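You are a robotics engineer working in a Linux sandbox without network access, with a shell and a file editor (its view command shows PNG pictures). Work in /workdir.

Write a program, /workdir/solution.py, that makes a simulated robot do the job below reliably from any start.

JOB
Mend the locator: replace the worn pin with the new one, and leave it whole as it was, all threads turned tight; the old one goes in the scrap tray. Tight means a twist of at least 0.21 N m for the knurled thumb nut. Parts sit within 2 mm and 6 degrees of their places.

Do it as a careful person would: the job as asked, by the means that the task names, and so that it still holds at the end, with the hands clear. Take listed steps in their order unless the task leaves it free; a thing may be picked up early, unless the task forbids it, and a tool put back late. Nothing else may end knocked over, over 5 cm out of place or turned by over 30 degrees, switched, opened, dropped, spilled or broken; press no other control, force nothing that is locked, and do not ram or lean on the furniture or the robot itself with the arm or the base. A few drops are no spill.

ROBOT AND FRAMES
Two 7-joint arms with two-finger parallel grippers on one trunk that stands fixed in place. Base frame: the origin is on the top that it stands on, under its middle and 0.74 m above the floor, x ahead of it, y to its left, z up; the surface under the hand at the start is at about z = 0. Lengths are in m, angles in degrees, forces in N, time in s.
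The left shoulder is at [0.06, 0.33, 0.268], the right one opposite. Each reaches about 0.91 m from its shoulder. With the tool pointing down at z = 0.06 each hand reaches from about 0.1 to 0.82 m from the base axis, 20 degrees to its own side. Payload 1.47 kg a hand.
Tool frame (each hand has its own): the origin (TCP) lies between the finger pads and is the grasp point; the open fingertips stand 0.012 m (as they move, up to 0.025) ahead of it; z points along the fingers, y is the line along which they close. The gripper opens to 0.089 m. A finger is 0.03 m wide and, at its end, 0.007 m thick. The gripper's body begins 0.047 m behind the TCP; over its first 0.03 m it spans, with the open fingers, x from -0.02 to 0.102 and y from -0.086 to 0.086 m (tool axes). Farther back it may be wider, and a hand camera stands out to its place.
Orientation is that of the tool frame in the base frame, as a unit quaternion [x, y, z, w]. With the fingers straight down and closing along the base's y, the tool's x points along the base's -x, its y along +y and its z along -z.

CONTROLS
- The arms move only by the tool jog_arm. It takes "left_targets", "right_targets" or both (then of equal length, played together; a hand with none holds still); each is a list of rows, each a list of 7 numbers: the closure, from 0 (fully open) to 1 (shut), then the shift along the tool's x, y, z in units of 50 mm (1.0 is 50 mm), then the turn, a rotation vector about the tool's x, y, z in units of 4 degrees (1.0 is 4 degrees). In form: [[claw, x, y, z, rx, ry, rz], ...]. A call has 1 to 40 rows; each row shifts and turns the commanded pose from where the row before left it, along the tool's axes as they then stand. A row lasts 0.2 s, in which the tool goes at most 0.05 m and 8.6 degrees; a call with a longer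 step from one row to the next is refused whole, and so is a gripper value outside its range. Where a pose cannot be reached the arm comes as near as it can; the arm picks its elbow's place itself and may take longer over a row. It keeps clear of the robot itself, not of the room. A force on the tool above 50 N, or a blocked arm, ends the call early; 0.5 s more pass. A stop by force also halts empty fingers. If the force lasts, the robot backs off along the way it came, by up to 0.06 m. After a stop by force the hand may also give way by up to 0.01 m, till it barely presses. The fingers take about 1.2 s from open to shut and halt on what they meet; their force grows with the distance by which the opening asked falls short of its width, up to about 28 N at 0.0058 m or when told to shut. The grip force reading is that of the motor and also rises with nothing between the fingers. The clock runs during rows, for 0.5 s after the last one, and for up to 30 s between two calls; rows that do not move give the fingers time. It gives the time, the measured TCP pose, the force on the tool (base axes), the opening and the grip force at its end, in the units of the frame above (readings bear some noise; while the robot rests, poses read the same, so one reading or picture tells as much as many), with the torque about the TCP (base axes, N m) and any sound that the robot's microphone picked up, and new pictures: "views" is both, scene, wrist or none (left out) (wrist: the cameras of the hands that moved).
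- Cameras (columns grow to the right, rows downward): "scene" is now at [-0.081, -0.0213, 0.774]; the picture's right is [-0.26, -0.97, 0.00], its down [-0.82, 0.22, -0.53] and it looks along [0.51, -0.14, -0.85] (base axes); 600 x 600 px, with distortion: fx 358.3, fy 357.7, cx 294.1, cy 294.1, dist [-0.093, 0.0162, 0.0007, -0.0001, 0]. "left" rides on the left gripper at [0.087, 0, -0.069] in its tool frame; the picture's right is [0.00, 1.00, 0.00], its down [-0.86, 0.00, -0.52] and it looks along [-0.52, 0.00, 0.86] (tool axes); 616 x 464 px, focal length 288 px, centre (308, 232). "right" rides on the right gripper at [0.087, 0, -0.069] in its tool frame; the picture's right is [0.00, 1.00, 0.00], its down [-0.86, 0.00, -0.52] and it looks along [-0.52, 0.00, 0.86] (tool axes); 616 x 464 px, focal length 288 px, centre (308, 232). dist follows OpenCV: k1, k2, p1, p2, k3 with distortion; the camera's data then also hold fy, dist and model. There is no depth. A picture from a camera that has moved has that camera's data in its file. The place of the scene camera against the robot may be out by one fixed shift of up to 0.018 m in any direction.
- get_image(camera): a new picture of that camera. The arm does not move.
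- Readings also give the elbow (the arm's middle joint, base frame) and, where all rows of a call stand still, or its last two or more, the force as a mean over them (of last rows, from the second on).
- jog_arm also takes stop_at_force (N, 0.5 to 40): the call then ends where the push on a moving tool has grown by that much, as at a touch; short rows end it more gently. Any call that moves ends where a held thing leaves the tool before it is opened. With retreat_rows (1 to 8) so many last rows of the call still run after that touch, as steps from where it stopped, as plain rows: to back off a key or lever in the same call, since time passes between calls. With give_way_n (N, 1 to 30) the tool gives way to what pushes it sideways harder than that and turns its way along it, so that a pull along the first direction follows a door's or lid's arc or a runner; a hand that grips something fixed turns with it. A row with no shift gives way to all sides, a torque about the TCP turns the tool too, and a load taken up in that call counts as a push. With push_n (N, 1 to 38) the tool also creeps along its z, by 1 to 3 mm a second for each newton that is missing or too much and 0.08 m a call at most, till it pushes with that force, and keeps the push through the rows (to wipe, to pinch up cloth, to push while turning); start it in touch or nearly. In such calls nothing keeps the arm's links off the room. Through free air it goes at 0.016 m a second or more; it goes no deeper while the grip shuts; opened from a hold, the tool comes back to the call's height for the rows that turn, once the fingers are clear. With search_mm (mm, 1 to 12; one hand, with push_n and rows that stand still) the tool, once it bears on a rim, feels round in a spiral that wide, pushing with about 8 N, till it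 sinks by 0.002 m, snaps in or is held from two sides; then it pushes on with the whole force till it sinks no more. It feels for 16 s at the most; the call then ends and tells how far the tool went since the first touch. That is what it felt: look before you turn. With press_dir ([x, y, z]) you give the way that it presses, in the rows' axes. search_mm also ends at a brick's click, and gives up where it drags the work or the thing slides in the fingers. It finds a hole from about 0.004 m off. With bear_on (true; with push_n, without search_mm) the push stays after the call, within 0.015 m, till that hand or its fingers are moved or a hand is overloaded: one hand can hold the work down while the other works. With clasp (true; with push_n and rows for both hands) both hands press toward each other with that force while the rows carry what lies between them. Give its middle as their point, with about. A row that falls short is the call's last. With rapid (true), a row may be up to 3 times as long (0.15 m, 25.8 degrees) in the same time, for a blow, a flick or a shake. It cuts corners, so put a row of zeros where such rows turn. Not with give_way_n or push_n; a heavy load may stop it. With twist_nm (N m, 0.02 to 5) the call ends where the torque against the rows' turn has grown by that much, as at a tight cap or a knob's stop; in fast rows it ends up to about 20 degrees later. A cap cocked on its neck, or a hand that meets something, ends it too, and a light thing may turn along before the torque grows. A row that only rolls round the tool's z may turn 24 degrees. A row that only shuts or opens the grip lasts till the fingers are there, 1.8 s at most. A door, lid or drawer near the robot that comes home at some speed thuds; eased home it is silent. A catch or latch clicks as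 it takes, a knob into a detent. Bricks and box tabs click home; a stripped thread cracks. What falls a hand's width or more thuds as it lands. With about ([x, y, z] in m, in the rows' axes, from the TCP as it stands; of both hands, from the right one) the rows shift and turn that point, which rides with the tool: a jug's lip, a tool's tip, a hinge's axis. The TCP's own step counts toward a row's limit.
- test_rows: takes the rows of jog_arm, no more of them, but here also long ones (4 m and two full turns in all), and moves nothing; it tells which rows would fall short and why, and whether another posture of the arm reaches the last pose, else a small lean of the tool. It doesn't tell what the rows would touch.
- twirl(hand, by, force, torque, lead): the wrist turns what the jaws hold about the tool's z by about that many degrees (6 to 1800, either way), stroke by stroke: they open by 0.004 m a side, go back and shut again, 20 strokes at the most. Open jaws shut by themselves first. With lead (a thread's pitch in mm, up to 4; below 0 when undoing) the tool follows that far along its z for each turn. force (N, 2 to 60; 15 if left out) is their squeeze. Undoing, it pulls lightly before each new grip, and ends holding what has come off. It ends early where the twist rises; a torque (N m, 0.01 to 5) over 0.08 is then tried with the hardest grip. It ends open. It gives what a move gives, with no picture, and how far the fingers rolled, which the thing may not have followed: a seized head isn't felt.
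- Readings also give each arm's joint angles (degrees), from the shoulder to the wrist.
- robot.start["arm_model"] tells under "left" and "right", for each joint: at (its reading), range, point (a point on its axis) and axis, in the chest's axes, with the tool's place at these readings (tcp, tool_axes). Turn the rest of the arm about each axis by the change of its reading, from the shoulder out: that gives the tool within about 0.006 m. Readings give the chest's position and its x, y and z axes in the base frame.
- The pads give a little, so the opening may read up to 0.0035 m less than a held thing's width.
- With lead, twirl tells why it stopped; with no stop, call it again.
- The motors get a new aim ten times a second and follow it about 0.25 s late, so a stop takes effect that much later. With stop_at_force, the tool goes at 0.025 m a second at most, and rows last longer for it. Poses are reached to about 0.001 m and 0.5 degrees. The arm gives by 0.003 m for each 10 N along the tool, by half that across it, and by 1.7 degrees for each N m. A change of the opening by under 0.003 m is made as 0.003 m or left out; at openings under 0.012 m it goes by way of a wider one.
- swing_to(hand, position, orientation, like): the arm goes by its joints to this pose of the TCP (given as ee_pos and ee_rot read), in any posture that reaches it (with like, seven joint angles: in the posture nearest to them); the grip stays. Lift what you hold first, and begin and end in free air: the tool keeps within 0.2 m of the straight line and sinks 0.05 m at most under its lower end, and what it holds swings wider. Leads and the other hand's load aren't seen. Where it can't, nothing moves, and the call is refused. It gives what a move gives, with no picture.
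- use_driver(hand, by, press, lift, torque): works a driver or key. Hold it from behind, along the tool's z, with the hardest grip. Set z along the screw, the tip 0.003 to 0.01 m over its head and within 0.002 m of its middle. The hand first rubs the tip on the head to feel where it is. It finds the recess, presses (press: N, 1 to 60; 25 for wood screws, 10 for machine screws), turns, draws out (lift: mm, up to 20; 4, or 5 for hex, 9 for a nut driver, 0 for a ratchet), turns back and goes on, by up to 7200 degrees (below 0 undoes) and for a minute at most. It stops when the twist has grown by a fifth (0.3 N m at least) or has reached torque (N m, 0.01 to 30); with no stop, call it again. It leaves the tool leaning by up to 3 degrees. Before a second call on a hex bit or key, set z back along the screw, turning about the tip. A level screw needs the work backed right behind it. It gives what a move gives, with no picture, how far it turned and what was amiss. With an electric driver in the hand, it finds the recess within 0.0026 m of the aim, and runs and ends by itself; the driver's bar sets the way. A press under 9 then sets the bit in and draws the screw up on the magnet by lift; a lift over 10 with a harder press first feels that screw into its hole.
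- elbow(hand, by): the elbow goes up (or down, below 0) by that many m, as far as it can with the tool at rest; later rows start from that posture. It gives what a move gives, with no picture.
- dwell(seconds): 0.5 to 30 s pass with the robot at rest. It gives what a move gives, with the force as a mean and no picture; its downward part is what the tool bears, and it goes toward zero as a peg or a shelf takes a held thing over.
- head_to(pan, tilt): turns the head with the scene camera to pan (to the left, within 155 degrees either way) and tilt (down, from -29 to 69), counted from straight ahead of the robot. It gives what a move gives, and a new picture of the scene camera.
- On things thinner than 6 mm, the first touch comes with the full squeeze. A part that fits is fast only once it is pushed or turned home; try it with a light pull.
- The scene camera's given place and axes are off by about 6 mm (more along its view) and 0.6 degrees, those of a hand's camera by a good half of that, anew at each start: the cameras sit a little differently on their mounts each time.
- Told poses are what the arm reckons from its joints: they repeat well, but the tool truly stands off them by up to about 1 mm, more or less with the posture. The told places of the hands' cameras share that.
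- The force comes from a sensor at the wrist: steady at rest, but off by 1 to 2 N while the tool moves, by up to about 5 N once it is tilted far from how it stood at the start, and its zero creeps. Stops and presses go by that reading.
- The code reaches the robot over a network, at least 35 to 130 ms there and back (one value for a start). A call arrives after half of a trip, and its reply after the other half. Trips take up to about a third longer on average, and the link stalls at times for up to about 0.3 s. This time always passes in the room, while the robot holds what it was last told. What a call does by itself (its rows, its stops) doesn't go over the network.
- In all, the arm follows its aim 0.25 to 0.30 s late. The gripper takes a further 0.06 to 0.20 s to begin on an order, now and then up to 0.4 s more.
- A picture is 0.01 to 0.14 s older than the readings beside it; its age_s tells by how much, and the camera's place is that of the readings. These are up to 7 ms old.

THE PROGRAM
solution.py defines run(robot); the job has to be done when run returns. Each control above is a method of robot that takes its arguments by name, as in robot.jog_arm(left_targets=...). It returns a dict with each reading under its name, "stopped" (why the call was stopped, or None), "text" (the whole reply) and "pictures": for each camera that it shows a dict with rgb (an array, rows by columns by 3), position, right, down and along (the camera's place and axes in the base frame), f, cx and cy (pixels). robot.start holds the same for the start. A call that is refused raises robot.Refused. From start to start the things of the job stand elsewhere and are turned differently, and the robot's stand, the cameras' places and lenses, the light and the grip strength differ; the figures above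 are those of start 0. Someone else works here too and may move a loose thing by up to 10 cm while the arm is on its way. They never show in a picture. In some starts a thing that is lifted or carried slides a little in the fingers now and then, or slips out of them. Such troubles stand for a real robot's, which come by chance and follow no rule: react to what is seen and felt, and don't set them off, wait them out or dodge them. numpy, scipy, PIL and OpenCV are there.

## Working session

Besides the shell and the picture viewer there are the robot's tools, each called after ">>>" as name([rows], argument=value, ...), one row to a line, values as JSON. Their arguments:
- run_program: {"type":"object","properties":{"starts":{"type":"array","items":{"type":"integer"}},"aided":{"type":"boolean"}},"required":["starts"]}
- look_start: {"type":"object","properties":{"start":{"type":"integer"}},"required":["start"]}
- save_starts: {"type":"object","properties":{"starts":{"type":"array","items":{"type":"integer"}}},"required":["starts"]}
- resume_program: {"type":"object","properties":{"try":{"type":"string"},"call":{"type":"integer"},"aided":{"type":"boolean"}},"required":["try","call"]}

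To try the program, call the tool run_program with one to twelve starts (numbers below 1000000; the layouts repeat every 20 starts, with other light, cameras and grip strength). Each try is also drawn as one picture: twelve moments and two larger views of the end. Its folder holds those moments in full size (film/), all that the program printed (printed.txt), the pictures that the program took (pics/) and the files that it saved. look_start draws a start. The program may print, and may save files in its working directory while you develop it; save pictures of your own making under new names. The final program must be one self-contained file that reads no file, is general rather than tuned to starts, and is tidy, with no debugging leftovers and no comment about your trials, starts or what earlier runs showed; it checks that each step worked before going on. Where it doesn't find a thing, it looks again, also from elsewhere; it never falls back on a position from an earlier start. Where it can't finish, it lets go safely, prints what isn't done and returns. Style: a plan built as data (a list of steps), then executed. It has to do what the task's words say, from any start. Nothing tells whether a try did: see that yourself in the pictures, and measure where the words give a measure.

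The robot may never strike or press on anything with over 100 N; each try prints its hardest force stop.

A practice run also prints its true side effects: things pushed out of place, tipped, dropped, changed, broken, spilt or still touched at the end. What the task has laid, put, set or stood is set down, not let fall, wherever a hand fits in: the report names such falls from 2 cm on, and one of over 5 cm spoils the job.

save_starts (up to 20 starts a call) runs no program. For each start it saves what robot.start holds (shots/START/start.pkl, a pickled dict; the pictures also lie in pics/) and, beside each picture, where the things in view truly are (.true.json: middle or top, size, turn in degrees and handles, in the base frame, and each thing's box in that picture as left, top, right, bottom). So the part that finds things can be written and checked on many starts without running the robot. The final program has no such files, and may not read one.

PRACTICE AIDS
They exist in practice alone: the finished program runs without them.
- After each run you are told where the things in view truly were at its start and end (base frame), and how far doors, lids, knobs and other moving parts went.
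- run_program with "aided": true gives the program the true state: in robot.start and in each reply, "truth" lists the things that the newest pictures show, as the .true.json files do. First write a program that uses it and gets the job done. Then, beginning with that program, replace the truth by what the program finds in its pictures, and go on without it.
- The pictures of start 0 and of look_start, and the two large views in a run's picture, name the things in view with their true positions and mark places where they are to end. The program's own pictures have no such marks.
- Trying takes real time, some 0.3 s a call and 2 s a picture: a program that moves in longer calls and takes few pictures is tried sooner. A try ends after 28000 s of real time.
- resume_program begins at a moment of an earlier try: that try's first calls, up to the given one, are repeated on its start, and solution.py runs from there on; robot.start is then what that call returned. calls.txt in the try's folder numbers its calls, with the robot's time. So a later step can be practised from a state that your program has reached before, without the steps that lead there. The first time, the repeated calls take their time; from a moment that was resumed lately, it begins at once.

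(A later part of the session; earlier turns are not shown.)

```bash
cd /workdir; cat dev/p1_vision.py
```

```text
# ---------------------------------------------------------------- seeing

Edges = namedtuple("Edges", "points normals found tried")
Match = namedtuple("Match", "score pose")


class Camera:
    """A hand's camera. `mount` corrects its told place: a turn and a shift in the camera's own axes."""

    def __init__(self):
        pitch = turn("y", -31.15)
        self.nominal = Pose(pitch @ turn("z", 90), np.array([0.0867, 0.0, -0.069]))
        self.mount = np.zeros(6)
        self.table = None

    @property
    def on_tool(self):
        turned = Rotation.from_rotvec(self.mount[:3], degrees=True).as_matrix()
        return compose(self.nominal, Pose(turned, self.mount[3:]))


def table_colour(rgb):
    """The mean colour of the commonest tint in a picture that shows mostly table."""
    pixels = rgb[::4, ::4].reshape(-1, 3)
    pixels = pixels[pixels[:, 1] > 0.6 * np.median(pixels[:, 1])]
    tint = np.log(pixels[:, [0, 2]] / pixels[:, [1]])
    greenest = np.argsort(tint.sum(axis=1))[:len(tint) // 3]
    near = np.linalg.norm(tint - np.median(tint[greenest], axis=0), axis=1) < 0.09
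    return np.median(pixels[near], axis=0)


def coloured(shape, pose):
    """The pieces of a shape that show its colour. A block lying flat mirrors the table in its sides."""
    if shape is not BLOCK or is_banked(pose):
        return shape.pieces
    corners, upward = shape.pieces[0], np.abs(pose.axes[2]).argmax()
    return [corners[np.argsort(corners[:, upward] * pose.axes[2, upward])[4:]]]


class View:
    """A picture from a hand, sorted into colours by their tint against the green table."""

    def __init__(self, camera, picture, tcp, opening):
        self.camera, self.focal = camera, picture["f"]
        self.centre = np.array([picture["cx"], picture["cy"]]) - 0.5
        axes = np.column_stack([picture["right"], picture["down"], picture["along"]])
        self.tool = Pose(Rotation.from_matrix(axes @ camera.nominal.axes.T).as_matrix(), tcp)
        self.rgb = picture["rgb"].astype(np.float32)
        smooth = cv2.GaussianBlur(self.rgb, (0, 0), 1.0) + 6
        if camera.table is None:
            camera.table = table_colour(smooth)
        red, green, blue = np.moveaxis(np.log(smooth / camera.table), -1, 0)
        red, blue = red - green, blue - green
        self.masks = {"green": (red + blue < 0.2) & (blue > -0.17) & (blue - red < 0.25) & (green > -1.2),
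                      "brass": (blue < -0.22) & (red > 0.12) & (red < 0.85),
                      "blue": blue - red > 0.33,
                      "red": (red > 0.95) & (blue > -0.35)}
        self.masks["dark"] = ~np.any(list(self.masks.values()), axis=0) & (red < 0.55) & (green < 0.05)
        self.masks["grey"] = self.masks["dark"] & (red + blue > 0.25)
        self.masks["red"] = ndimage.binary_fill_holes(self.masks["red"])
        self.hidden = self.silhouette(finger_pieces(opening), self.tool, 3)

    @property
    def eye(self):
        return compose(self.tool, self.camera.on_tool)

    def project(self, points):
        local = apply(invert(self.eye), points)
        return self.centre + self.focal * local[..., :2] / np.maximum(local[..., 2:], 0.005)

    def on_level(self, pixel, z):
        """The point at height z that is seen at this pixel; None if the ray hardly sinks."""
        eye = self.eye
        ray = eye.axes @ np.r_[(pixel - self.centre) / self.focal, 1]
        return eye.at + ray * (z - eye.at[2]) / ray[2] if ray[2] < -0.25 * np.linalg.norm(ray) else None

    def at(self, mask, pixels, outside=False):
        column, row = np.moveaxis(np.round(pixels).astype(int), -1, 0)
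        inside = (row >= 0) & (row < mask.shape[0]) & (column >= 0) & (column < mask.shape[1])
        return np.where(inside, mask[row.clip(0, mask.shape[0] - 1), column.clip(0, mask.shape[1] - 1)], outside)

    def silhouette(self, pieces, pose, margin=0):
        return draw([self.project(apply(pose, piece)) for piece in pieces], self.rgb.shape[:2], margin)

    def outline(self, shape, pose):
        """Points along the shape's outline, in its own frame, and their outward normals in the picture."""
        points, normals = [], []
        for piece in coloured(shape, pose):
            pixels = self.project(apply(pose, piece))
            hull = cv2.convexHull(pixels.astype(np.float32), returnPoints=False).ravel()
            sides = pixels[np.roll(hull, -1)] - pixels[hull]
            lengths = np.linalg.norm(sides, axis=1) + 1e-9
            stations = np.arange(1, lengths.sum(), max(2.5, lengths.sum() / 150))
            side = np.searchsorted(lengths.cumsum(), stations)
            share = (1 - (lengths.cumsum()[side] - stations) / lengths[side])[:, None]
            points.append(piece[hull[side]] * (1 - share) + piece[np.roll(hull, -1)[side]] * share)
            normals.append(sides[side, ::-1] * [1, -1] / lengths[side, None])
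        points, normals = np.concatenate(points), np.concatenate(normals)
        outer = ~self.at(self.silhouette(coloured(shape, pose), pose), self.project(apply(pose, points)) + 2 * normals)
        return points[outer], normals[outer]

    def edges(self, shape, pose, covers, reach):
        """For each visible point of the outline, the nearest place where the shape's colour ends."""
        hidden = self.hidden
        for other, its_pose in covers:
            hidden = hidden | self.silhouette(other.pieces, its_pose, 2)
        points, normals = self.outline(shape, pose)
        pixels = self.project(apply(pose, points))
        seen = ~self.at(hidden, pixels, True) & ~self.at(hidden, pixels + 2 * normals, True)
        points, normals, pixels = points[seen], normals[seen], pixels[seen]
        steps = np.arange(-reach - 2, reach + 2.1)
        across = pixels[:, None] + steps[:, None] * normals[:, None]
        own, clear = self.at(self.masks[shape.colour], across), ~self.at(hidden, across, True)
        ends = own[:, :-3] & own[:, 1:-2] & ~own[:, 2:-1] & ~own[:, 3:] & clear[:, 2:-1]
        offsets = np.where(ends, steps[1:-2] + 0.5, np.inf)
        offset = offsets[np.arange(len(offsets)), np.abs(offsets).argmin(axis=1)]
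        met = np.isfinite(offset)
        points, normals, found = points[met], normals[met], pixels[met] + offset[met, None] * normals[met]
        for _ in range(2):
            across = found[:, None] + np.linspace(-2.5, 2.5, 11)[:, None] * normals[:, None]
            profile = np.stack([ndimage.map_coordinates(self.rgb[..., k], across.T[::-1], order=1, mode="nearest").T
                                for k in range(3)], axis=-1)
            inner, outer = profile[:, :2].mean(axis=1), profile[:, -2:].mean(axis=1)
            contrast = np.sum((inner - outer) ** 2, axis=1, keepdims=True) + 1e-6
            share = np.einsum("nkc,nc->nk", profile - outer[:, None], inner - outer) / contrast
            found = found + np.clip(5.5 * (share.mean(axis=1) - 0.5), -1, 1)[:, None] * normals
        return Edges(points, normals, found, int(seen.sum()))

    def share_of(self, colour, shape, pose):
        """The share of this colour where the shape would be seen."""
        body = self.silhouette(coloured(shape, pose), pose) & ~self.hidden
        return self.masks[colour][body].sum() / max(body.sum(), 1)

    def brightness(self, pieces, pose):
        return np.median(np.r_[1, self.rgb[self.silhouette(pieces, pose) & ~self.hidden, 1] + 1])

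    def overlap(self, shape, pose):
        """From 0 to 1: how well the shape's colour fills the shape there, and no more than that."""
        pieces = coloured(shape, pose)
        rim = self.silhouette(pieces, pose, 6) & ~self.silhouette(pieces, pose) & ~self.hidden
        spill = self.masks[shape.colour][rim].sum() / max(rim.sum(), 1)
        return self.share_of(shape.colour, shape, pose) * (1 - spill / 2)

    def spot(self, shape, rests, near=None):
        """Rough matches of the shape to the patches of its colour, best first. A rest is a pose whose place is open."""
        own = self.masks[shape.colour] & ~self.hidden
        own = cv2.morphologyEx(own.astype(np.uint8), cv2.MORPH_OPEN, np.ones((3, 3), np.uint8))
        count, _, stats, middles = cv2.connectedComponentsWithStats(own)
        pad, corners, matches = 250, np.concatenate(shape.pieces), []
        votes = np.pad(np.where(self.hidden, 0, own * 2.0 - 1), pad).astype(np.float32)
        for k, rest in product(np.argsort(-stats[1:, 4])[:25] + 1, rests):
            middle = apply(rest, corners).mean(axis=0)
            point = self.on_level(middles[k], middle[2])
            if point is None or near is not None and np.linalg.norm((point - near)[:2]) > 0.1:
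                continue
            pose = Pose(rest.axes, rest.at + point - middle)
            hulls = [self.project(apply(pose, piece)) for piece in coloured(shape, pose)]
            origin = np.floor(np.concatenate(hulls).min(axis=0)).astype(int) - 6
            size = np.ceil(np.concatenate(hulls).max(axis=0)).astype(int) + 6 - origin
            slack = int(max(size.max() * 0.4, stats[k, 2:4].max() * 0.5))
            low, high = np.maximum(origin + pad - slack, 0), origin + pad + size + slack
            window = votes[low[1]:high[1], low[0]:high[0]]
            if size.max() > 450 or window.shape[0] < size[1] or window.shape[1] < size[0]:
                continue
            body = draw([hull - origin for hull in hulls], size[::-1])
            if not 0.15 * body.sum() < stats[k, 4] < 8 * body.sum():
                continue
            rim = draw([hull - origin for hull in hulls], size[::-1], 5) & ~draw([h - origin for h in hulls], size[::-1], 1)
            pattern = (body / body.sum() - 0.6 * rim / rim.sum()).astype(np.float32) / 1.6
            _, score, _, best = cv2.minMaxLoc(cv2.matchTemplate(window, pattern, cv2.TM_CCORR))
            moved = self.on_level(middles[k] + low + best - pad - origin, middle[2])
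            if moved is not None:
                matches.append(Match(score, Pose(rest.axes, rest.at + moved - middle)))
        return sorted(matches, key=lambda match: -match.score)


def draw(hulls, size, margin=0):
    mask = np.zeros(tuple(size), np.uint8)
    for pixels in hulls:
        cv2.fillConvexPoly(mask, cv2.convexHull((np.clip(pixels, -4000, 4000) * 16).astype(np.int32)), 1, shift=4)
    return cv2.dilate(mask, cv2.getStructuringElement(cv2.MORPH_ELLIPSE, (2 * margin + 1,) * 2)) > 0


def fit(scene, spread, reaches=(10, 5, 3, 2)):
    """Fits parameters, expected at 0 +- spread, so that outlines meet the edges in the pictures.

    scene(parameters) lists (view, shape, pose, covers). Gives the parameters and the share of outline that fits.
    """
    spread = np.array(spread, float)

    def misses(scaled, edges):
        return [np.sum(edge.normals * (view.project(apply(pose, edge.points)) - edge.found), axis=1)
                for (view, _, pose, _), edge in zip(scene(scaled * spread), edges)]

    scaled = np.zeros(len(spread))
    for reach in reaches:
        edges = [view.edges(*seen, reach) for view, *seen in scene(scaled * spread)]
        weights = np.concatenate([np.full(len(edge.found), np.sqrt(20 / max(edge.tried, 60))) for edge in edges])

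        def cost(trial):
            miss = np.concatenate(misses(trial, edges))
            return np.r_[trial, weights * miss / np.sqrt(1 + (3 * miss / reach) ** 2) ** 0.75]

        scaled = least_squares(cost, scaled, max_nfev=15, jac=lambda trial: approx_fprime(trial, cost, 1e-4)).x
    fitting = np.abs(np.concatenate(misses(scaled, edges))) < 1.2
    return scaled * spread, fitting.sum() / max(sum(edge.tried for edge in edges), 20)


def nudged(pose, change, pivot=(0, 0, 0)):
    """The pose shifted by change[:3] and turned by change[3:] about a point of its own, in the outer axes."""
    axes = Rotation.from_rotvec(change[3:], degrees=True).as_matrix() @ pose.axes
    return Pose(axes, apply(pose, pivot) + change[:3] - axes @ pivot)


def assembled(view, locator):
    """The scene of the whole locator, for fit."""
    pin, block = (WORN_PIN, compose(locator, PIN_SEAT)), (BLOCK, compose(locator, BLOCK_SEAT))
    nuts = [(NUT, compose(locator, seat)) for seat in NUT_SEATS]
    return [(view, *nut, [pin]) for nut in nuts] + [(view, PLATE, compose(locator, PLATE_SEAT), [pin, block] + nuts)]


def calibrate(views, rough):
    """Fits the locator's pose and the camera's mount together to one hand's views of it."""
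    def scene(change):
        views[0].camera.mount = change[3:]
        return [seen for view in views for seen in assembled(view, slid(rough, change))]

    change, share = fit(scene, [0.01, 0.01, 3] + [0.5] * 3 + [0.003] * 3, (24, 12, 6, 3, 2))
    scene(change)
    return Match(share, slid(rough, change))


def slid(pose, change):
    """The pose shifted by change[:2] on its level and turned by change[2] about the vertical."""
    return Pose(turn("z", change[2]) @ pose.axes, pose.at + [change[0], change[1], 0])


def laid(part, pose, level):
    """The pose in which a part comes to rest on a level when it is let go in this one."""
    lean = lean_of(pose)
    wanted = min({*part.leans, 180}, key=lambda rest: abs(rest - lean))
    about = np.cross(UP, pose.axes[:, 2]) + [1e-9, 0, 0]
    pose = nudged(pose, np.r_[0, 0, 0, about / np.linalg.norm(about) * (wanted - lean)], part.hold)
    return Pose(pose.axes, pose.at + UP * (level - apply(pose, part.corners)[:, 2].min()))


def held_pose(view, part, fresh=False):
    """Where a held part lies in the tool frame, and the share of its outline that bears this out.

    A part that has just been gripped is still at its height, but may have been pushed aside. Later it slides down.
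    """
    down = -view.tool.axes[2] * [1, 0, 1]
    aside = np.cross(down, [0, 1, 0])
    slides = [nudged(part.grip, np.r_[down * slide, 0, 0, 0]) for slide in np.arange(-0.004, 0.03, 0.002)]
    start = part.grip if fresh else max(slides, key=lambda grip: view.overlap(part.shape, compose(view.tool, grip)))

    def moved(change):
        return nudged(start, np.r_[down * change[0] + aside * change[1], 0, change[2], 0], part.hold)

    spread = [0.004, 0.001, 1.5] if part.is_bar else [0.0002, 0.001, 0.3] if fresh else [0.004, 0.0002, 0.5]
    change, share = fit(lambda change: [(view, part.shape, compose(view.tool, moved(change)), [])], spread)
    return moved(change), share


def shows_bore(view, pose):
    """Whether the dark bore of an upright nut shows in the middle of its top."""
    return view.brightness([drum((0.002, 0.018))], pose) < 0.75 * view.brightness([drum((0.012, 0.018))], pose)


def seated_rise(view, part, seat, others):
    """How far a part stands over its seat, and the share of its outline that bears this out."""
    shape = Shape(part.shape.colour, PIN_PIECES[:1]) if part.is_pin else part.shape
    covers = [(other, pose) for other, pose in others if pose.at[2] > seat.at[2] or other.pieces is PIN_PIECES]
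    change, share = fit(lambda change: [(view, shape, nudged(seat, [*change, 0, 0, 0]), covers)],
                        [0.0004, 0.0004, 0.005], (8, 4, 2))
    return change[2], share


def overlap_in(views, part, pose):
    return np.mean([view.overlap(part.shape, pose) for view in views])


def is_wrong_way_up(views, pose):
    """Whether the views belie this pose of the block: its bright boss shows only if it is on top."""
    if is_banked(pose) or abs(pose.axes[2, 2]) < 0.5:
        return False
    boss = drum((0.0155, 0.022 if pose.axes[2, 2] > 0 else 0))
    contrasts = [view.brightness([boss], pose) / view.brightness(coloured(BLOCK, pose), pose) for view in views]
    return (max(contrasts) > 1.6) != (pose.axes[2, 2] > 0)


def fitted(views, part, rough, levels, free):
    """The pose near a rough one that best explains several views; it only slides on its level unless it is free."""
    middle = part.corners.mean(axis=0)
    change, share = fit(lambda change: [(view, part.shape, nudged(rough, change, middle), []) for view in views],
                        [0.005, 0.005, 0.005, 8, 8, 8] if free else [0.005, 0.005, 1e-7, 1e-4, 1e-4, 8], (12, 6, 3, 2))
    pose = nudged(rough, change, middle)
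    if overlap_in(views, part, pose) < 0.6 or part.shape is BLOCK and is_wrong_way_up(views, pose):
        return Match(0, None)
    rest = laid(part, pose, min(levels, key=lambda level: abs(level - apply(pose, part.corners)[:, 2].min())))
    at_rest = np.abs(apply(rest, part.corners) - apply(pose, part.corners)).max() < 0.006
    return Match(share - 0.1 * free, rest if at_rest else pose)


def measure(views, part, point, levels, is_vacant):
    """The best match of a part near a point to several views: at rest on one of the levels, or else propped up."""
    best = Match(0, None)
    for slants in (part.flat, part.propped):
        rests = [rest for level in levels for rest in part.rests(level, slants)]
        roughs = [pose for view in views for score, pose in view.spot(part.shape, rests, point)[:150]
                  if score > 0.3 and is_vacant(pose)]
        roughs.sort(key=lambda rough: -overlap_in(views, part, rough))
        for rough, free in product(roughs[:5], (False, True)):
            match = fitted(views, part, rough, levels, free)
            if match.score > best.score and is_vacant(match.pose):
                best = match
            if best.score > 0.85:
                return best
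    return best
```

```bash
cd /workdir; cat dev/p2_hand.py dev/p3_chart.py
```

```text
# ---------------------------------------------------------------- hands

FULL_OPENING = 0.0888
EASY_POSTURE = [15, -50, -28, 128, -22, 97, -72]
Stance = namedtuple("Stance", "at roll tilt")


def pose_of(stance):
    return Pose(attitude(stance.roll, stance.tilt), np.asarray(stance.at, float))


def raised(stance, by):
    return stance._replace(at=stance.at + by * UP)


def fingertip(opening):
    """How far the fingertips stand ahead of the TCP."""
    return np.interp(opening, [0.0, 0.022, 0.036, 0.049, 0.062, 0.089],
                     [0.0246, 0.0254, 0.0246, 0.0232, 0.0208, 0.0122])


def finger_pieces(opening):
    """The two fingers and their links, as pieces of eight corners in the tool frame."""
    tip, inner = fingertip(opening), opening / 2
    blade = [(x, inner + y, tip + z) for x in (-0.015, 0.015)
             for y, z in ((0, 0), (0.007, 0), (0, -0.05), (0.012, -0.05))]
    link = [(x, y, z) for x in (-0.02, 0.02) for y, z in
            ((inner + 0.002, tip - 0.045), (inner + 0.028, tip - 0.045), (0.02, -0.07), (inner + 0.04, -0.07))]
    return [np.array(piece) * [1, side, 1] for piece in (blade, link) for side in (1, -1)]


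def body_cloud(opening):
    """Points through the fingers' linkage, the camera and the wrist, in the tool frame."""
    pieces = [box(0.054, 0.112 + 0.84 * opening, -0.09, -0.045), box(0.09, 0.05, -0.12, -0.043) + [0.063, 0, 0],
              box(0.1, 0.12, -0.25, -0.078)]
    return np.concatenate([filled(piece, 0.012) for piece in pieces])


def gripper_cloud(*openings):
    fingers = [filled(piece, 0.006) for opening in openings for piece in finger_pieces(opening)]
    return np.concatenate(fingers + [body_cloud(max(openings))])


class Hand:
    """One arm with its gripper and camera. `aim` is the pose that the arm was last told to hold."""

    def __init__(self, robot, name):
        self.robot, self.name, self.reply = robot, name, robot.start
        self.side = 1 if name == "right" else -1
        self.shoulder = np.array(robot.start["arm_model"][name]["point"][0][:2])
        self.camera, self.locator, self.part, self.parked = Camera(), None, None, False
        self.closure = max(0.0, 1 - self.opening / FULL_OPENING)
        self.roll = self.roll_at(self.pose.at, self.reading("joint angles")[6])
        self.adopt_pose()

    def reading(self, what):
        return np.array(self.reply[f"{self.name}_{what}"])

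    @property
    def pose(self):
        return Pose(Rotation.from_quat(self.reading("ee_rot")).as_matrix(), self.reading("ee_pos"))

    @property
    def stance(self):
        return Stance(self.aim.at, self.roll, self.tilt)

    @property
    def opening(self):
        return float(self.reading("grip_width"))

    @property
    def is_wound_up(self):
        """Whether the shoulder is near its stops or the wrist is bent over backward."""
        joints = self.reading("joint angles")
        return np.abs(joints[:3]).max() > 130 or abs(joints[4]) > 100 or joints[5] < 0

    def adopt_pose(self):
        self.aim = self.pose
        self.roll += wrap(90 - heading(self.aim.axes[:, 1]) - self.roll)
        self.tilt = np.degrees(np.arctan2(self.aim.axes[2, 0], -self.aim.axes[2, 2]))

    def reach(self, point):
        return np.linalg.norm(np.asarray(point)[..., :2] - self.shoulder, axis=-1)

    def roll_at(self, point, wrist):
        """The roll at which the last joint reads about `wrist` with the tool over this point."""
        return self.side * (wrist + 180) - heading(point[:2] - self.shoulder)

    def rolls_like(self, roll, point, period):
        """The rolls that equal this one within the period and that the wrist can take, easiest first."""
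        middle, easy = self.roll_at(point, 0), self.roll_at(point, -70)
        rolls = np.arange(middle - 155 + (roll - middle + 155) % period, middle + 155, period)
        return sorted(rolls, key=lambda candidate: abs(candidate - easy))

    def rows(self, stances, step, swing):
        """Rows from the aim through the stances, each of at most `step` and `swing`."""
        rows, last, start = [], self.aim, np.hstack(self.stance)
        for end in map(np.hstack, stances):
            span = end - start
            count = int(np.ceil(max(np.linalg.norm(span[:3]) / step, np.linalg.norm(span[3:]) / swing, 0.5)))
            for state in np.linspace(start, end, count + 1)[1:]:
                pose = Pose(attitude(*state[3:]), state[:3])
                change = compose(invert(last), pose)
                twist = Rotation.from_matrix(change.axes).as_rotvec(degrees=True)
                rows.append([float(v) for v in (self.closure, *change.at / 0.05, *twist / 4)])
                last = pose
            start = end
        return rows

    def can_follow(self, stances):
        try:
            reply = self.robot.test_rows(**{f"{self.name}_targets": self.rows(stances, 0.15, 45)})
        except self.robot.Refused:
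            return False
        return "every row is in reach" in reply["text"]

    def jog(self, rows, **options):
        """Plays rows; tells why they were stopped, if they were."""
        for k in range(0, len(rows), 40):
            self.reply = self.robot.jog_arm(**{f"{self.name}_targets": rows[k:k + 40]}, **options)
            if self.reply["stopped"]:
                self.adopt_pose()
                if "left the tool" in self.reply["stopped"]:
                    raise Trouble(f"the {self.name} hand lost what it held")
                return self.reply["stopped"]
        return None

    def follow(self, stances, step, **options):
        stopped = self.jog(self.rows(stances, step, 7.5), **options)
        if not stopped:
            self.aim, self.roll, self.tilt = pose_of(stances[-1]), stances[-1].roll, stances[-1].tilt
        return stopped

    def glide(self, *stances, step=0.036, within=0.012):
        """A move through free air."""
        stopped = self.follow(stances, step)
        if stopped:
            raise Trouble(f"the {self.name} arm was stopped ({stopped})")
        self.check_arrival(within)

    def check_arrival(self, within):
        miss = compose(invert(self.aim), self.pose)
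        if max(np.linalg.norm(miss.at), 0.08 * Rotation.from_matrix(miss.axes).magnitude()) > within:
            self.adopt_pose()
            raise Trouble(f"the {self.name} arm fell short of its aim")

    def unwind(self):
        """Goes back to an easy posture of the arm, ending with the tool where it is."""
        self.reply = self.robot.swing_to(hand=self.name, position=self.aim.at.tolist(), like=EASY_POSTURE,
                                         orientation=Rotation.from_matrix(self.aim.axes).as_quat().tolist())
        self.adopt_pose()

    def settle(self, stance, within=0.0005):
        """Comes down to a stance in small steps, correcting on the way what the arm's friction leaves over."""
        rise = float(np.clip(self.aim.at[2] - stance.at[2], 0, 0.006))
        for _ in range(5):
            self.glide(raised(stance, rise), step=0.02)
            lean = Rotation.from_matrix(self.aim.axes.T @ self.pose.axes).as_rotvec(degrees=True)
            miss = self.pose.at - self.aim.at
            good = np.abs(miss).max() <= within and np.abs(lean).max() <= 800 * within
            if good and rise == 0:
                break
            if not good:
                self.aim = compose(self.aim, Pose(Rotation.from_rotvec(0.7 * lean, degrees=True).as_matrix(),
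                                                  0.7 * miss @ self.aim.axes))
            rise = 0 if good else max(rise - 0.003, 0)
        else:
            self.glide(stance)

    def feel(self, rise, force, step=0.004):
        """Moves slowly straight up or down; True if it met something on the way."""
        return bool(self.follow([raised(self.stance, rise)], step, stop_at_force=force))

    def grope(self):
        """Pushes lightly down, feeling round in a spiral, until the held thing has found its way and bears again."""
        self.jog([[self.closure, 0, 0, 0, 0, 0, 0]] * 2, push_n=4, search_mm=4, press_dir=(-self.aim.axes[2]).tolist())
        self.adopt_pose()

    def drag(self, shift):
        """Presses the fingertips down on what they touch, draws it along and lifts off."""
        stances = [self.stance] * 3 + [self.stance._replace(at=self.aim.at + shift)]
        self.follow(stances, 0.004, push_n=10, press_dir=(-self.aim.axes[2]).tolist())
        self.follow([raised(self.stance, 0.04)], 0.01)
        self.adopt_pose()

    def twist(self, degrees, sink=0.0, **options):
        """Rolls about the tool's own axis while sinking along it; tells why it was stopped, if it was."""
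        count = max(1, int(np.ceil(abs(degrees) / 22)))
        row = [float(v) for v in (self.closure, 0, 0, sink / count / 0.05, 0, 0, degrees / count / 4)]
        roll, self.roll = self.roll, self.roll + degrees / 2
        stopped = self.jog([row] * count, **options)
        if not stopped:
            self.aim = compose(self.aim, placed(0, 0, sink, degrees))
            self.check_arrival(0.012)
            self.roll = roll + degrees
        return stopped

    def open_to(self, opening):
        closure = float(np.clip(1 - opening / FULL_OPENING, 0, 1))
        if closure != self.closure:
            self.closure = closure
            self.jog([[closure, 0, 0, 0, 0, 0, 0]])

    def look(self):
        picture = self.robot.get_image(camera=self.name)["pictures"][self.name]
        return View(self.camera, picture, self.pose.at, self.opening)


# ---------------------------------------------------------------- the chart of the bench

class Chart:
    """Heights over the bench. Space counts as free where a picture has shown the table through it."""

    CORNER, CELL, SIZE = np.array([-0.15, -0.75]), 0.005, (200, 300)
    LEVELS = np.arange(0, 0.27, 0.02)

    def __init__(self):
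        self.cells = self.CORNER + (np.moveaxis(np.indices(self.SIZE), 0, -1) + 0.5) * self.CELL
        coarse = self.cells[::2, ::2] + self.CELL / 2
        self.voxels = np.stack([np.dstack([coarse, np.full(coarse.shape[:2], z)]) for z in self.LEVELS])
        self.by_robot = np.any([self.footprint(piece, 0.12) for piece in ROBOT], axis=0)
        self.clear()

    def clear(self):
        self.unseen = np.ones(self.voxels.shape[:3], bool)

    def carve(self, view):
        table = cv2.morphologyEx(view.masks["green"].astype(np.uint8), cv2.MORPH_CLOSE, np.ones((3, 3), np.uint8))
        table = cv2.erode(table, cv2.getStructuringElement(cv2.MORPH_ELLIPSE, (13, 13))) > 0
        self.unseen[self.unseen] = ~view.at(table, view.project(self.voxels[self.unseen]))

    def beside_table(self):
        """The cells behind the table's near edge and beyond its sides."""
        beside = np.zeros(self.SIZE, bool)
        rows, columns = np.nonzero(~self.unseen[0])
        if len(rows):
            beside[:2 * rows.min() + 4] = beside[:, :2 * columns.min() + 6] = beside[:, 2 * columns.max() - 4:] = True
        return beside

    def is_on_table(self, point):
        """Whether the table has been seen on all sides of a point."""
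        offsets = (self.voxels[0][~self.unseen[0]] - point)[:, :2]
        offsets = offsets[np.linalg.norm(offsets, axis=1) < 0.15]
        return len(offsets) > 0 and offsets.min(axis=0).max() < 0.01 and offsets.max(axis=0).min() > -0.01

    def carved_heights(self):
        """How high unseen space reaches. Only what could stand on the table counts; beside it is a low ledge."""
        heights, solid = np.where(self.unseen[0], 0.02, 0.0), self.unseen[0] & ~self.beside_table()[::2, ::2]
        for z, unseen in zip(self.LEVELS, self.unseen):
            solid = unseen & ndimage.binary_dilation(solid)
            heights[solid] = z + 0.02
        return np.kron(heights, np.ones((2, 2)))

    def footprint(self, points, margin=0.0):
        return draw([(points[:, 1::-1] - self.CORNER[::-1]) / self.CELL - 0.5], self.SIZE, round(margin / self.CELL))

    def lookup(self, heights, points):
        index = np.clip(((points[..., :2] - self.CORNER) / self.CELL).astype(int), 0, np.array(self.SIZE) - 1)
        return heights[index[..., 0], index[..., 1]]

    def headroom(self, heights, cloud, stance):
        """The least height of the tool's points over what is under them."""
        points = apply(pose_of(stance), cloud)
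        return np.min(points[:, 2] - self.lookup(heights, points))
```

```bash
cd /workdir; sed -n 1,400p dev/p4_job.py
```

```text
# ---------------------------------------------------------------- the job

SURVEY_STATIONS = [(0.46, 0.36, 180), (0.46, 0.04, 180), (0.30, 0.02, 0), (0.30, 0.36, 0)]   # x, y outward, roll
STUDY_STATIONS = [(0.03, 0, 0.27, -130, 0), (0, 0, 0.205, -130, 0), (0, 0.03, 0.21, -40, 0),   # x, y, z, wrist, tilt
                  (0.04, -0.04, 0.25, -40, 20), (0, 0, 0.205, 50, 0), (0.02, 0.03, 0.23, 110, 0)]
GRASP_TILTS = (0, 15, -15, 30, -30, -45, 45, 60)
TABLE_TILTS = (-33, 63)
VIEW_RANGE = (0.22, 0.5)
STROKE, STROKE_Z, STROKE_OPENING = 280, 0.1655, 0.035
TIGHT, FIRM = 0.21, 0.33

Grasp = namedtuple("Grasp", "hand stance opening")


class Job:
    """What is known about the bench, and the skills that the plan is made of."""

    def __init__(self, robot):
        self.robot, self.hands = robot, [Hand(robot, "right"), Hand(robot, "left")]
        self.chart = Chart()
        self.locator = self.tray = self.holder = None
        self.tightened = set()
        self.parts = new_parts()

    # ------------------------------------------------------------ getting about

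    def heights(self, without=None):
        """The chart, with the things whose places are known drawn in."""
        heights = self.chart.carved_heights()
        heights[self.chart.by_robot] = heights[self.chart.by_robot].clip(0, 0.002)
        resting = [part for part in self.parts.values() if part.pose and not part.hand and not part.lost]
        fixed = [(pieces, pose) for pieces, pose in
                 ((FIXTURE, self.locator), ([HOLDER], self.holder), (TRAY.pieces, self.tray)) if pose]
        for pieces, pose in fixed:
            heights[self.chart.footprint(apply(pose, pieces[0]), 0.025)] = 0
        for part in resting:
            heights[self.chart.footprint(apply(part.pose, part.corners), 0.015)] = 0
        loose = [(part.shape.pieces, part.pose) for part in resting if part is not without]
        for pieces, pose in fixed + [(ROBOT, placed(0, 0, 0))] + loose:
            for piece in pieces:
                points = apply(pose, piece)
                heights = np.maximum(heights, self.chart.footprint(points) * points[:, 2].max())
            if pose is self.tray:
                heights[self.chart.footprint(apply(pose, TRAY_INSIDE), 0.005)] = TRAY_FLOOR
        return heights

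    def cloud(self, hand):
        """Points of the gripper and of what it holds, in the tool frame."""
        points = gripper_cloud(hand.opening)
        if hand.part:
            points = np.r_[points, apply(hand.part.grip, hand.part.body)]
        return points

    def route(self, hand, goal):
        """Stances that lead to the goal: up, across over whatever stands between, and down."""
        heights, cloud = ndimage.maximum_filter(self.heights(), 5), self.cloud(hand)
        start, end = np.hstack(hand.stance), np.hstack(goal)
        count = int(max(np.linalg.norm((end - start)[:2]) / 0.035, np.linalg.norm((end - start)[3:]) / 15)) + 2
        stances = [Stance(state[:3], *state[3:]) for state in np.linspace(start, end, count)]
        levels = np.array([stance.at[2] for stance in stances])
        need = levels + [0.015 - self.chart.headroom(heights, cloud, stance) for stance in stances]
        need = np.maximum(ndimage.maximum_filter1d(need, 3), levels)
        need = np.minimum(np.maximum.accumulate(need), np.maximum.accumulate(need[::-1])[::-1]).clip(0, 0.42)
        return [stance._replace(at=at_height(stance.at, z)) for stance, z in zip(stances, need)] + [goal]

    def can_get_to(self, hand, goal):
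        """Whether the arm reaches the goal from above; a hand at work is first taken out of the way."""
        if hand.reach(goal.at) > 0.78:
            return False
        self.make_way(hand)
        route = self.route(hand, goal)
        return hand.can_follow(route[:-2:max(1, len(route) // 8)] + route[-2:])

    def travel(self, hand, goal, within=0.012):
        self.make_way(hand)
        hand.parked = False
        hand.glide(*self.route(hand, goal), within=within)

    def hands_for(self, point):
        """The hands, that one first which is best placed to work at a point; the one already at work is preferred."""
        return sorted(self.hands, key=lambda hand: abs(hand.reach(point) - 0.42) + 0.15 * hand.parked)

    def make_way(self, hand):
        for other in self.hands:
            if other is not hand or hand.is_wound_up and not hand.part:
                self.park(other)

    def park(self, hand):
        if not hand.parked:
            spot = np.array([0.28, -0.48 * hand.side, 0.36])
            hand.glide(*self.route(hand, Stance(spot, hand.roll_at(spot, -100), 0)), within=0.05)
            hand.parked = True
            if hand.is_wound_up:
                hand.unwind()

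    def above(self, hand, stance, gap=0.018):
        """The stance, raised until the tool is that far over everything under it."""
        headroom = self.chart.headroom(ndimage.maximum_filter(self.heights(), 5), self.cloud(hand), stance)
        return raised(stance, max(gap - headroom, 0))

    # ------------------------------------------------------------ finding things

    def look(self, hand):
        view = hand.look()
        self.chart.carve(view)
        return view

    def scan(self, hand):
        """Views of the bench from high up, on this hand's side."""
        for x, y, roll in SURVEY_STATIONS:
            self.travel(hand, Stance(np.array([x, -y * hand.side, 0.38]), roll * hand.side, 0), within=0.05)
            yield self.look(hand)

    def survey(self):
        """Finds the locator and the tray, and lets each hand measure the locator for itself."""
        self.locator = None
        views = [view for hand in self.hands for view in self.scan(hand)]
        rests = [placed(0, 0, 0, yaw) for yaw in range(0, 180, 10)]
        matches = sorted((match for view in views for match in view.spot(NUT_PAIR, rests)), key=lambda m: -m.score)
        if not matches or matches[0].score < 0.6:
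            raise Trouble("the locator was not found")
        self.note_locator(matches[0].pose)
        for hand in self.hands[::-1]:
            views += self.study(hand)
        self.chart.clear()
        for view in views:
            self.chart.carve(view)
        self.note_locator(self.hands[0].locator)
        if not self.spot_tray(views):
            raise Trouble("the scrap tray was not found")
        self.note_new_pin(views)

    def note_locator(self, pose):
        self.locator = pose
        for part in self.parts.values():
            if part.seated:
                part.pose = compose(pose, part.seat)

    def study(self, hand):
        """Looks at the locator from several sides, to measure both it and how the camera sits."""
        views = []
        for x, y, z, wrist, tilt in STUDY_STATIONS:
            roll = hand.roll_at(self.locator.at, wrist)
            self.travel(hand, Stance(at_height(self.locator.at, z) + attitude(roll) @ [x, y, 0], roll, tilt))
            views.append(self.look(hand))
        share, hand.locator = calibrate(views, self.locator)
        if share < 0.65:
            raise Trouble(f"the {hand.name} camera does not see the locator clearly")
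        return views

    def spot_tray(self, views):
        """Finds the tray in whichever view shows it best; False if none does."""
        rests = [placed(0, 0, 0, yaw) for yaw in range(0, 180, 15)]
        matches = [(match, view) for view in views for match in view.spot(TRAY, rests)[:1] if match.score > 0.3]
        return any(self.confirm_tray(view, match.pose) for match, view in sorted(matches, key=lambda m: -m[0].score))

    def confirm_tray(self, view, rough):
        change, share = fit(lambda change: [(view, TRAY, slid(rough, change), [])], [0.02, 0.02, 10], (24, 12, 6, 4))
        if share > 0.5:
            self.tray = slid(rough, change)
        return share > 0.5

    def find_tray(self, hand):
        """Measures the tray anew from where the hand is; looks round for it if it is no longer there."""
        view = self.look(hand)
        if not (self.confirm_tray(view, self.tray) or self.spot_tray([view])
                or any(self.spot_tray([view]) for view in self.scan(hand))):
            raise Trouble("the scrap tray was not found")
        return view

    def note_new_pin(self, views):
        """The new pin stands in its holder where most views agree on it."""
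        pin, rest = self.parts["new pin"], placed(0, 0, HOLDER_FLOOR)
        head = Shape("brass", PIN_PIECES[:2])
        matches = [match for view in views for match in view.spot(head, [rest])[:2] if match.score > 0.5]
        agreement = [sum(other.score for other in matches if np.linalg.norm(other.pose.at - match.pose.at) < 0.008)
                     for match in matches]
        pin.lost = not matches or max(agreement) < 2
        pin.pose = placed(*self.locator.at) if pin.lost else matches[int(np.argmax(agreement))].pose
        self.holder = None if pin.lost else placed(*pin.pose.at[:2], 0)

    def confirm(self, view, part):
        """Measures a part anew near where it is thought to rest; False if it is not there."""
        start, is_round = part.pose, not part.is_bar and abs(part.pose.axes[2, 2]) > 0.8

        def moved(change):
            return nudged(slid(start, change), [0, 0, change[3], 0, 0, 0])

        change, share = fit(lambda change: [(view, part.shape, moved(change), [])],
                            [0.005, 0.005, 0.01 if is_round else 5, 0.001 if part.is_bar else 0.0003], (12, 6, 3, 2))
        if share < part.clarity or view.overlap(part.shape, moved(change)) < 0.6:
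            return False
        part.pose = slid(start, change)
        return True

    def sightings(self, views, part):
        """Places at which the part may lie in these views, best first."""
        heights, found = self.heights(without=part), []
        rests = list(part.rests(0.0, part.flat)) + ([placed(0, 0, HOLDER_FLOOR)] if part.shape is NEW_PIN else [])
        for score, pose in sorted((m for view in views for m in view.spot(part.shape, rests)), key=lambda m: -m.score):
            middle = apply(pose, part.corners).mean(axis=0)
            if (score > 0.35 and all(np.linalg.norm(middle - other) > 0.025 for _, other in found)
                    and self.chart.lookup(heights, middle) < 0.1 and self.chart.is_on_table(middle)
                    and self.is_vacant(part, pose)):
                found.append((score + overlap_in(views, part, pose), middle))
        return [middle for _, middle in sorted(found, key=lambda pair: -pair[0])]

    def views_round(self, point, height, wrists):
        """Views of a place from several sides. The hand stays clear of the robot's trunk and of the back wall."""
        over, views = np.array([np.clip(point[0], *VIEW_RANGE), point[1], point[2] + height]), []
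        for hand in self.hands_for(over):
            for wrist in sorted(wrists, key=lambda wrist: abs(hand.roll_at(over, wrist) - hand.roll)):
                stance = self.above(hand, Stance(over, hand.roll_at(over, wrist), 0))
                if self.can_get_to(hand, stance):
                    self.travel(hand, stance)
                    views.append(self.look(hand))
            if len(views) > 1:
                break
        return views

    def likely_places(self, part):
        """Where to look for a part: round the place where it was last, then all over the bench."""
        last, top = apply(part.pose, part.hold), at_height(self.locator.at, POST_TOP)
        if np.linalg.norm((last - top)[:2]) < 0.1 and last[2] > POST_TOP:
            yield top
        yield from self.sightings(self.views_round(at_height(last, 0), 0.27, (-110, 30)), part)[:2]
        yield from (at_height(last, 0), top)
        for hand in self.hands:
            yield from self.sightings(list(self.scan(hand)), part)[:3]
        yield self.tray.at

    def search(self, part):
        """Looks for a part until it is found and measured."""
        part.lost, part.seated, tried = True, False, []
        for point in self.likely_places(part):
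            if all(np.linalg.norm(point - other) > 0.04 for other in tried):
                tried.append(point)
                if self.examine(part, point):
                    return
        raise Trouble(f"the {part.name} was not found")

    def examine(self, part, point):
        """Looks closely at a place; True if the part is near it, in whichever pose."""
        views = self.views_round(point, 0.12, (-125, -10, 105))
        if np.linalg.norm(point - self.tray.at) < 0.15:
            self.spot_tray(views)
        share, pose = measure(views, part, point, self.levels_at(point, part), lambda at: self.is_vacant(part, at))
        if len(views) < 2 or share < part.clarity:
            return False
        end_for_end = part.is_bar and pose.axes[:, 0] @ part.pose.axes[:, 0] < 0 and abs(pose.axes[2, 2]) > 0.99
        part.pose, part.lost = slid(pose, [0, 0, 180 * end_for_end]), False
        ends = apply(compose(invert(compose(self.locator, part.seat)), pose), [[0, 0, 0], [0, 0, 0.02]])
        part.seated = not part.is_nut and np.abs(ends - [[0, 0, 0], [0, 0, 0.02]]).max() < 0.002
        if part.shape is NEW_PIN and lean_of(pose) < 10 and abs(pose.at[2] - HOLDER_FLOOR) < 0.002:
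            self.holder = placed(*pose.at[:2], 0)
        return True

    def is_vacant(self, part, pose):
        """False if the part's twin, the other nut, is known to be at this place."""
        return all(np.linalg.norm(apply(other.pose, other.hold) - apply(pose, part.hold)) > 0.02
                   for other in self.parts.values()
                   if other is not part and other.shape is part.shape and not other.hand and not other.lost)

    def levels_at(self, point, part):
        """The heights of what a part at this place may rest on."""
        heights = self.heights(without=part)
        levels = {0.0, *heights[np.linalg.norm(self.chart.cells - point[:2], axis=-1) < 0.03].round(3)}
        if point[2] >= POST_TOP:
            levels |= {part.seat.at[2], STUD_TOP}
        if part.shape is NEW_PIN:
            levels.add(HOLDER_FLOOR)
        return sorted(level for level in levels if level <= STUD_TOP)

    # ------------------------------------------------------------ taking and leaving

    def resting_tilts(self, part, grip):
        """The tilts in which a part so gripped can be left: (quarter turns from how it is wanted, tilt).

        The worn pin is wanted lying; it is laid down at a slope, foot first.
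        """
        up = grip.axes[:, 2]
        upright = np.degrees(np.arctan2(up[0], -up[2]))
        turns = ((0, 70), (0, -70), (1, 0)) if part.shape is WORN_PIN else ((0, 0), (1, 90), (1, -90), (2, 180))
        least = -50 if part.shape is NEW_PIN else -22 if part.shape is WORN_PIN else TABLE_TILTS[0]
        tilts = [(lack, wrap(upright + by)) for lack, by in turns]
        return sorted((pair for pair in tilts if least <= pair[1] <= TABLE_TILTS[1]), key=lambda p: (p[0], abs(p[1])))

    def grasps(self, part, pose):
        """The ways to take a part that lies in this pose without touching anything else, best first."""
        heights, options, tip = self.heights(without=part), [], fingertip(part.width)
        widened = ndimage.maximum_filter(heights, 5)
        clouds = {gap: gripper_cloud(part.width, part.width + gap) for gap in (0.02, 0.009)}
        body = body_cloud(FULL_OPENING)
        square = 90 - heading(pose.axes[:, 1]) if part.is_bar else -heading(pose.axes[:, 2])
        is_round = not part.is_bar and abs(pose.axes[2, 2]) > 0.8
        period = 15 if is_round or part.is_nut else 180
        shifts = (0,) if not part.is_bar or part.seated else () if is_banked(pose) else (0, 0.028, -0.028)
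        for hand, tilt, shift in product(self.hands, GRASP_TILTS, shifts):
            hold = apply(pose, part.hold + [shift, 0, 0])
            for order, roll in enumerate(hand.rolls_like(0 if is_round else square, hold, period)):
                stance = Stance(hold - (tip - part.depth) * attitude(roll, tilt)[:, 2], roll, tilt)
                shorts = {gap: max(0.0019 - self.chart.headroom(heights, clouds[gap], stance), 0) for gap in clouds}
                gap = min(shorts, key=shorts.get)
                stance = raised(stance, shorts[gap])
                drop = part.depth * np.cos(np.radians(tilt)) + 0.015 * abs(np.sin(np.radians(tilt))) - shorts[gap]
                endings = self.resting_tilts(part, compose(invert(pose_of(stance)), pose))
                if drop < 0.003 or not endings or hand.reach(hold) > 0.76:
                    continue
                if any(name == hand.name and abs(r - roll) < 40 and t == tilt for name, r, t in part.bad_grasps):
                    continue
                cost = (200 * endings[0][0] + max(abs(endings[0][1]), abs(tilt)) + 3000 * (shorts[gap] + abs(shift))
                        + order * period / 30 + 15 * (part.is_bar and self.is_back_to_front(part, hand, roll))
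                        + 10 * (self.chart.headroom(widened, body, stance) < 0.005)
                        + 10 * (self.chart.headroom(widened, clouds[gap], stance) < 0) + 20 * (gap < 0.02)
                        + 20 * (hand.side < 0) + 400 * max(abs(hand.reach(hold) - 0.44) - 0.16, 0)
                        + 30 * (not is_round) * abs(wrap(roll - square, 180)))
                options.append((cost, Grasp(hand, stance, part.width + gap)))
        return [grasp for _, grasp in sorted(options, key=lambda option: option[0])]

    def is_back_to_front(self, part, hand, roll):
        """Whether a bar so taken needs the more awkward roll to go on the locator the way round that it was."""
        easy = hand.rolls_like(-heading(self.locator.axes[:, 0]), self.locator.at, 180)[0]
        return abs(wrap(roll + heading(part.pose.axes[:, 0]) - heading(self.locator.axes[:, 0]) - easy)) > 90

    def approach(self, part):
        """Brings an open hand over the part; gives the hand and the stance in which to take it."""
        for _ in range(4):
            if part.lost:
                self.search(part)
            grasps = (grasp for grasp in self.grasps(part, part.pose)[:25] if self.can_get_to(grasp.hand, grasp.stance))
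            hand, stance, opening = next(grasps, Grasp(None, None, None))
            if not hand:
                self.draw_out(part)
                continue
            part.bad_grasps.append((hand.name, stance.roll, stance.tilt))
            hand.open_to(opening)
            self.travel(hand, self.above(hand, stance))
            before = part.pose
            if part.seated:
                part.pose = compose(hand.locator, part.seat)
            elif not self.confirm(self.look(hand), part):
                part.lost = True
                continue
            change = compose(part.pose, invert(before))
            return hand, Stance(apply(change, stance.at), stance.roll - heading(change.axes[:, 0]), stance.tilt)
        raise Trouble(f"the {part.name} is not where it seemed to be")

    def freeing_shifts(self, part):
        """Shifts, shortest first, that bring a part to where it can be taken, or that tip a bar off its edge."""
        heights, body = self.heights(without=part), apply(part.pose, part.body)
        if part.is_bar and is_banked(part.pose):
            yield from (length * turn("z", heading(part.pose.axes[:, 2]))[:, 0] for length in (-0.045, 0.045))
        for length, bearing in product((0.02, 0.04, 0.07, 0.10, 0.14), range(0, 360, 30)):
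            shift = length * turn("z", bearing)[:, 0]
            clashes = [np.sum(self.chart.lookup(heights, body + share * shift) > body[:, 2] + 0.005)
                       for share in np.linspace(0, 1, 9)]
            if max(clashes) == clashes[0] and self.grasps(part, slid(part.pose, shift)):
                yield shift

    def drags(self, part):
        """Hands, stances and shifts with which shut fingertips on a part can free it and touch nothing else."""
        heights, cloud = self.heights(without=part), gripper_cloud(0)
        length = np.array([0.04, 0, 0] if part.is_bar else [0, 0, 0.03 * part.is_pin])
        touches = np.unique(apply(part.pose, part.body.mean(axis=0) + np.outer((-1, 0, 1), length)), axis=0)
        for shift in self.freeing_shifts(part):
            touches = sorted(touches, key=lambda touch: -touch @ shift)
            for touch, tilt, hand in product(touches, (0, -25, 25, 45, -45), self.hands_for(touches[0])):
                for roll in hand.rolls_like(0, touch, 30):
                    tool = cloud @ attitude(roll, tilt).T
                    tip = tool[tool[:, 2] < tool[:, 2].min() + 0.001].mean(axis=0)
                    stroke = [Stance(touch - tip + share * shift, roll, tilt) for share in np.linspace(0, 1, 9)]
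                    if all(self.chart.headroom(heights, cloud, stance) > 0 for stance in stroke):
                        yield hand, stroke[0], shift

    def is_in_tray(self, part):
        middle = apply(part.pose, part.body.mean(axis=0))
        return np.all(np.abs(apply(invert(self.tray), middle))[:2] < TRAY_INSIDE.max(axis=0)[:2])

    def draw_out(self, part):
        """Drags a part on the table that cannot be taken where and as it lies. It has to be looked for afterwards."""
        is_lying = part.pose.at[2] < 0.06 and not (part.is_pin and lean_of(part.pose) < 10)
        can_slide = is_lying and not self.is_in_tray(part)
        drags = (drag for drag in islice(self.drags(part), 25 * can_slide) if self.can_get_to(*drag[:2]))
        hand, stance, shift = next(drags, (None, None, None))
        if hand:
            hand.open_to(0)
            self.travel(hand, self.above(hand, stance))
            if hand.feel(stance.at[2] - hand.aim.at[2] - 0.003, 3):
                hand.drag(shift)
        part.lost, part.bad_grasps = not part.seated, []
        if not hand:
            raise Trouble(f"no hand can get at the {part.name}")

    def take(self, part):
        """Grips a part and lifts it clear."""
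        hand, stance = self.approach(part)
        hand.settle(stance._replace(at=at_height(stance.at, hand.aim.at[2])), 0.0008)
        if hand.feel(stance.at[2] - hand.aim.at[2], 5, 0.005) and hand.pose.at[2] > stance.at[2] + 0.003:
```

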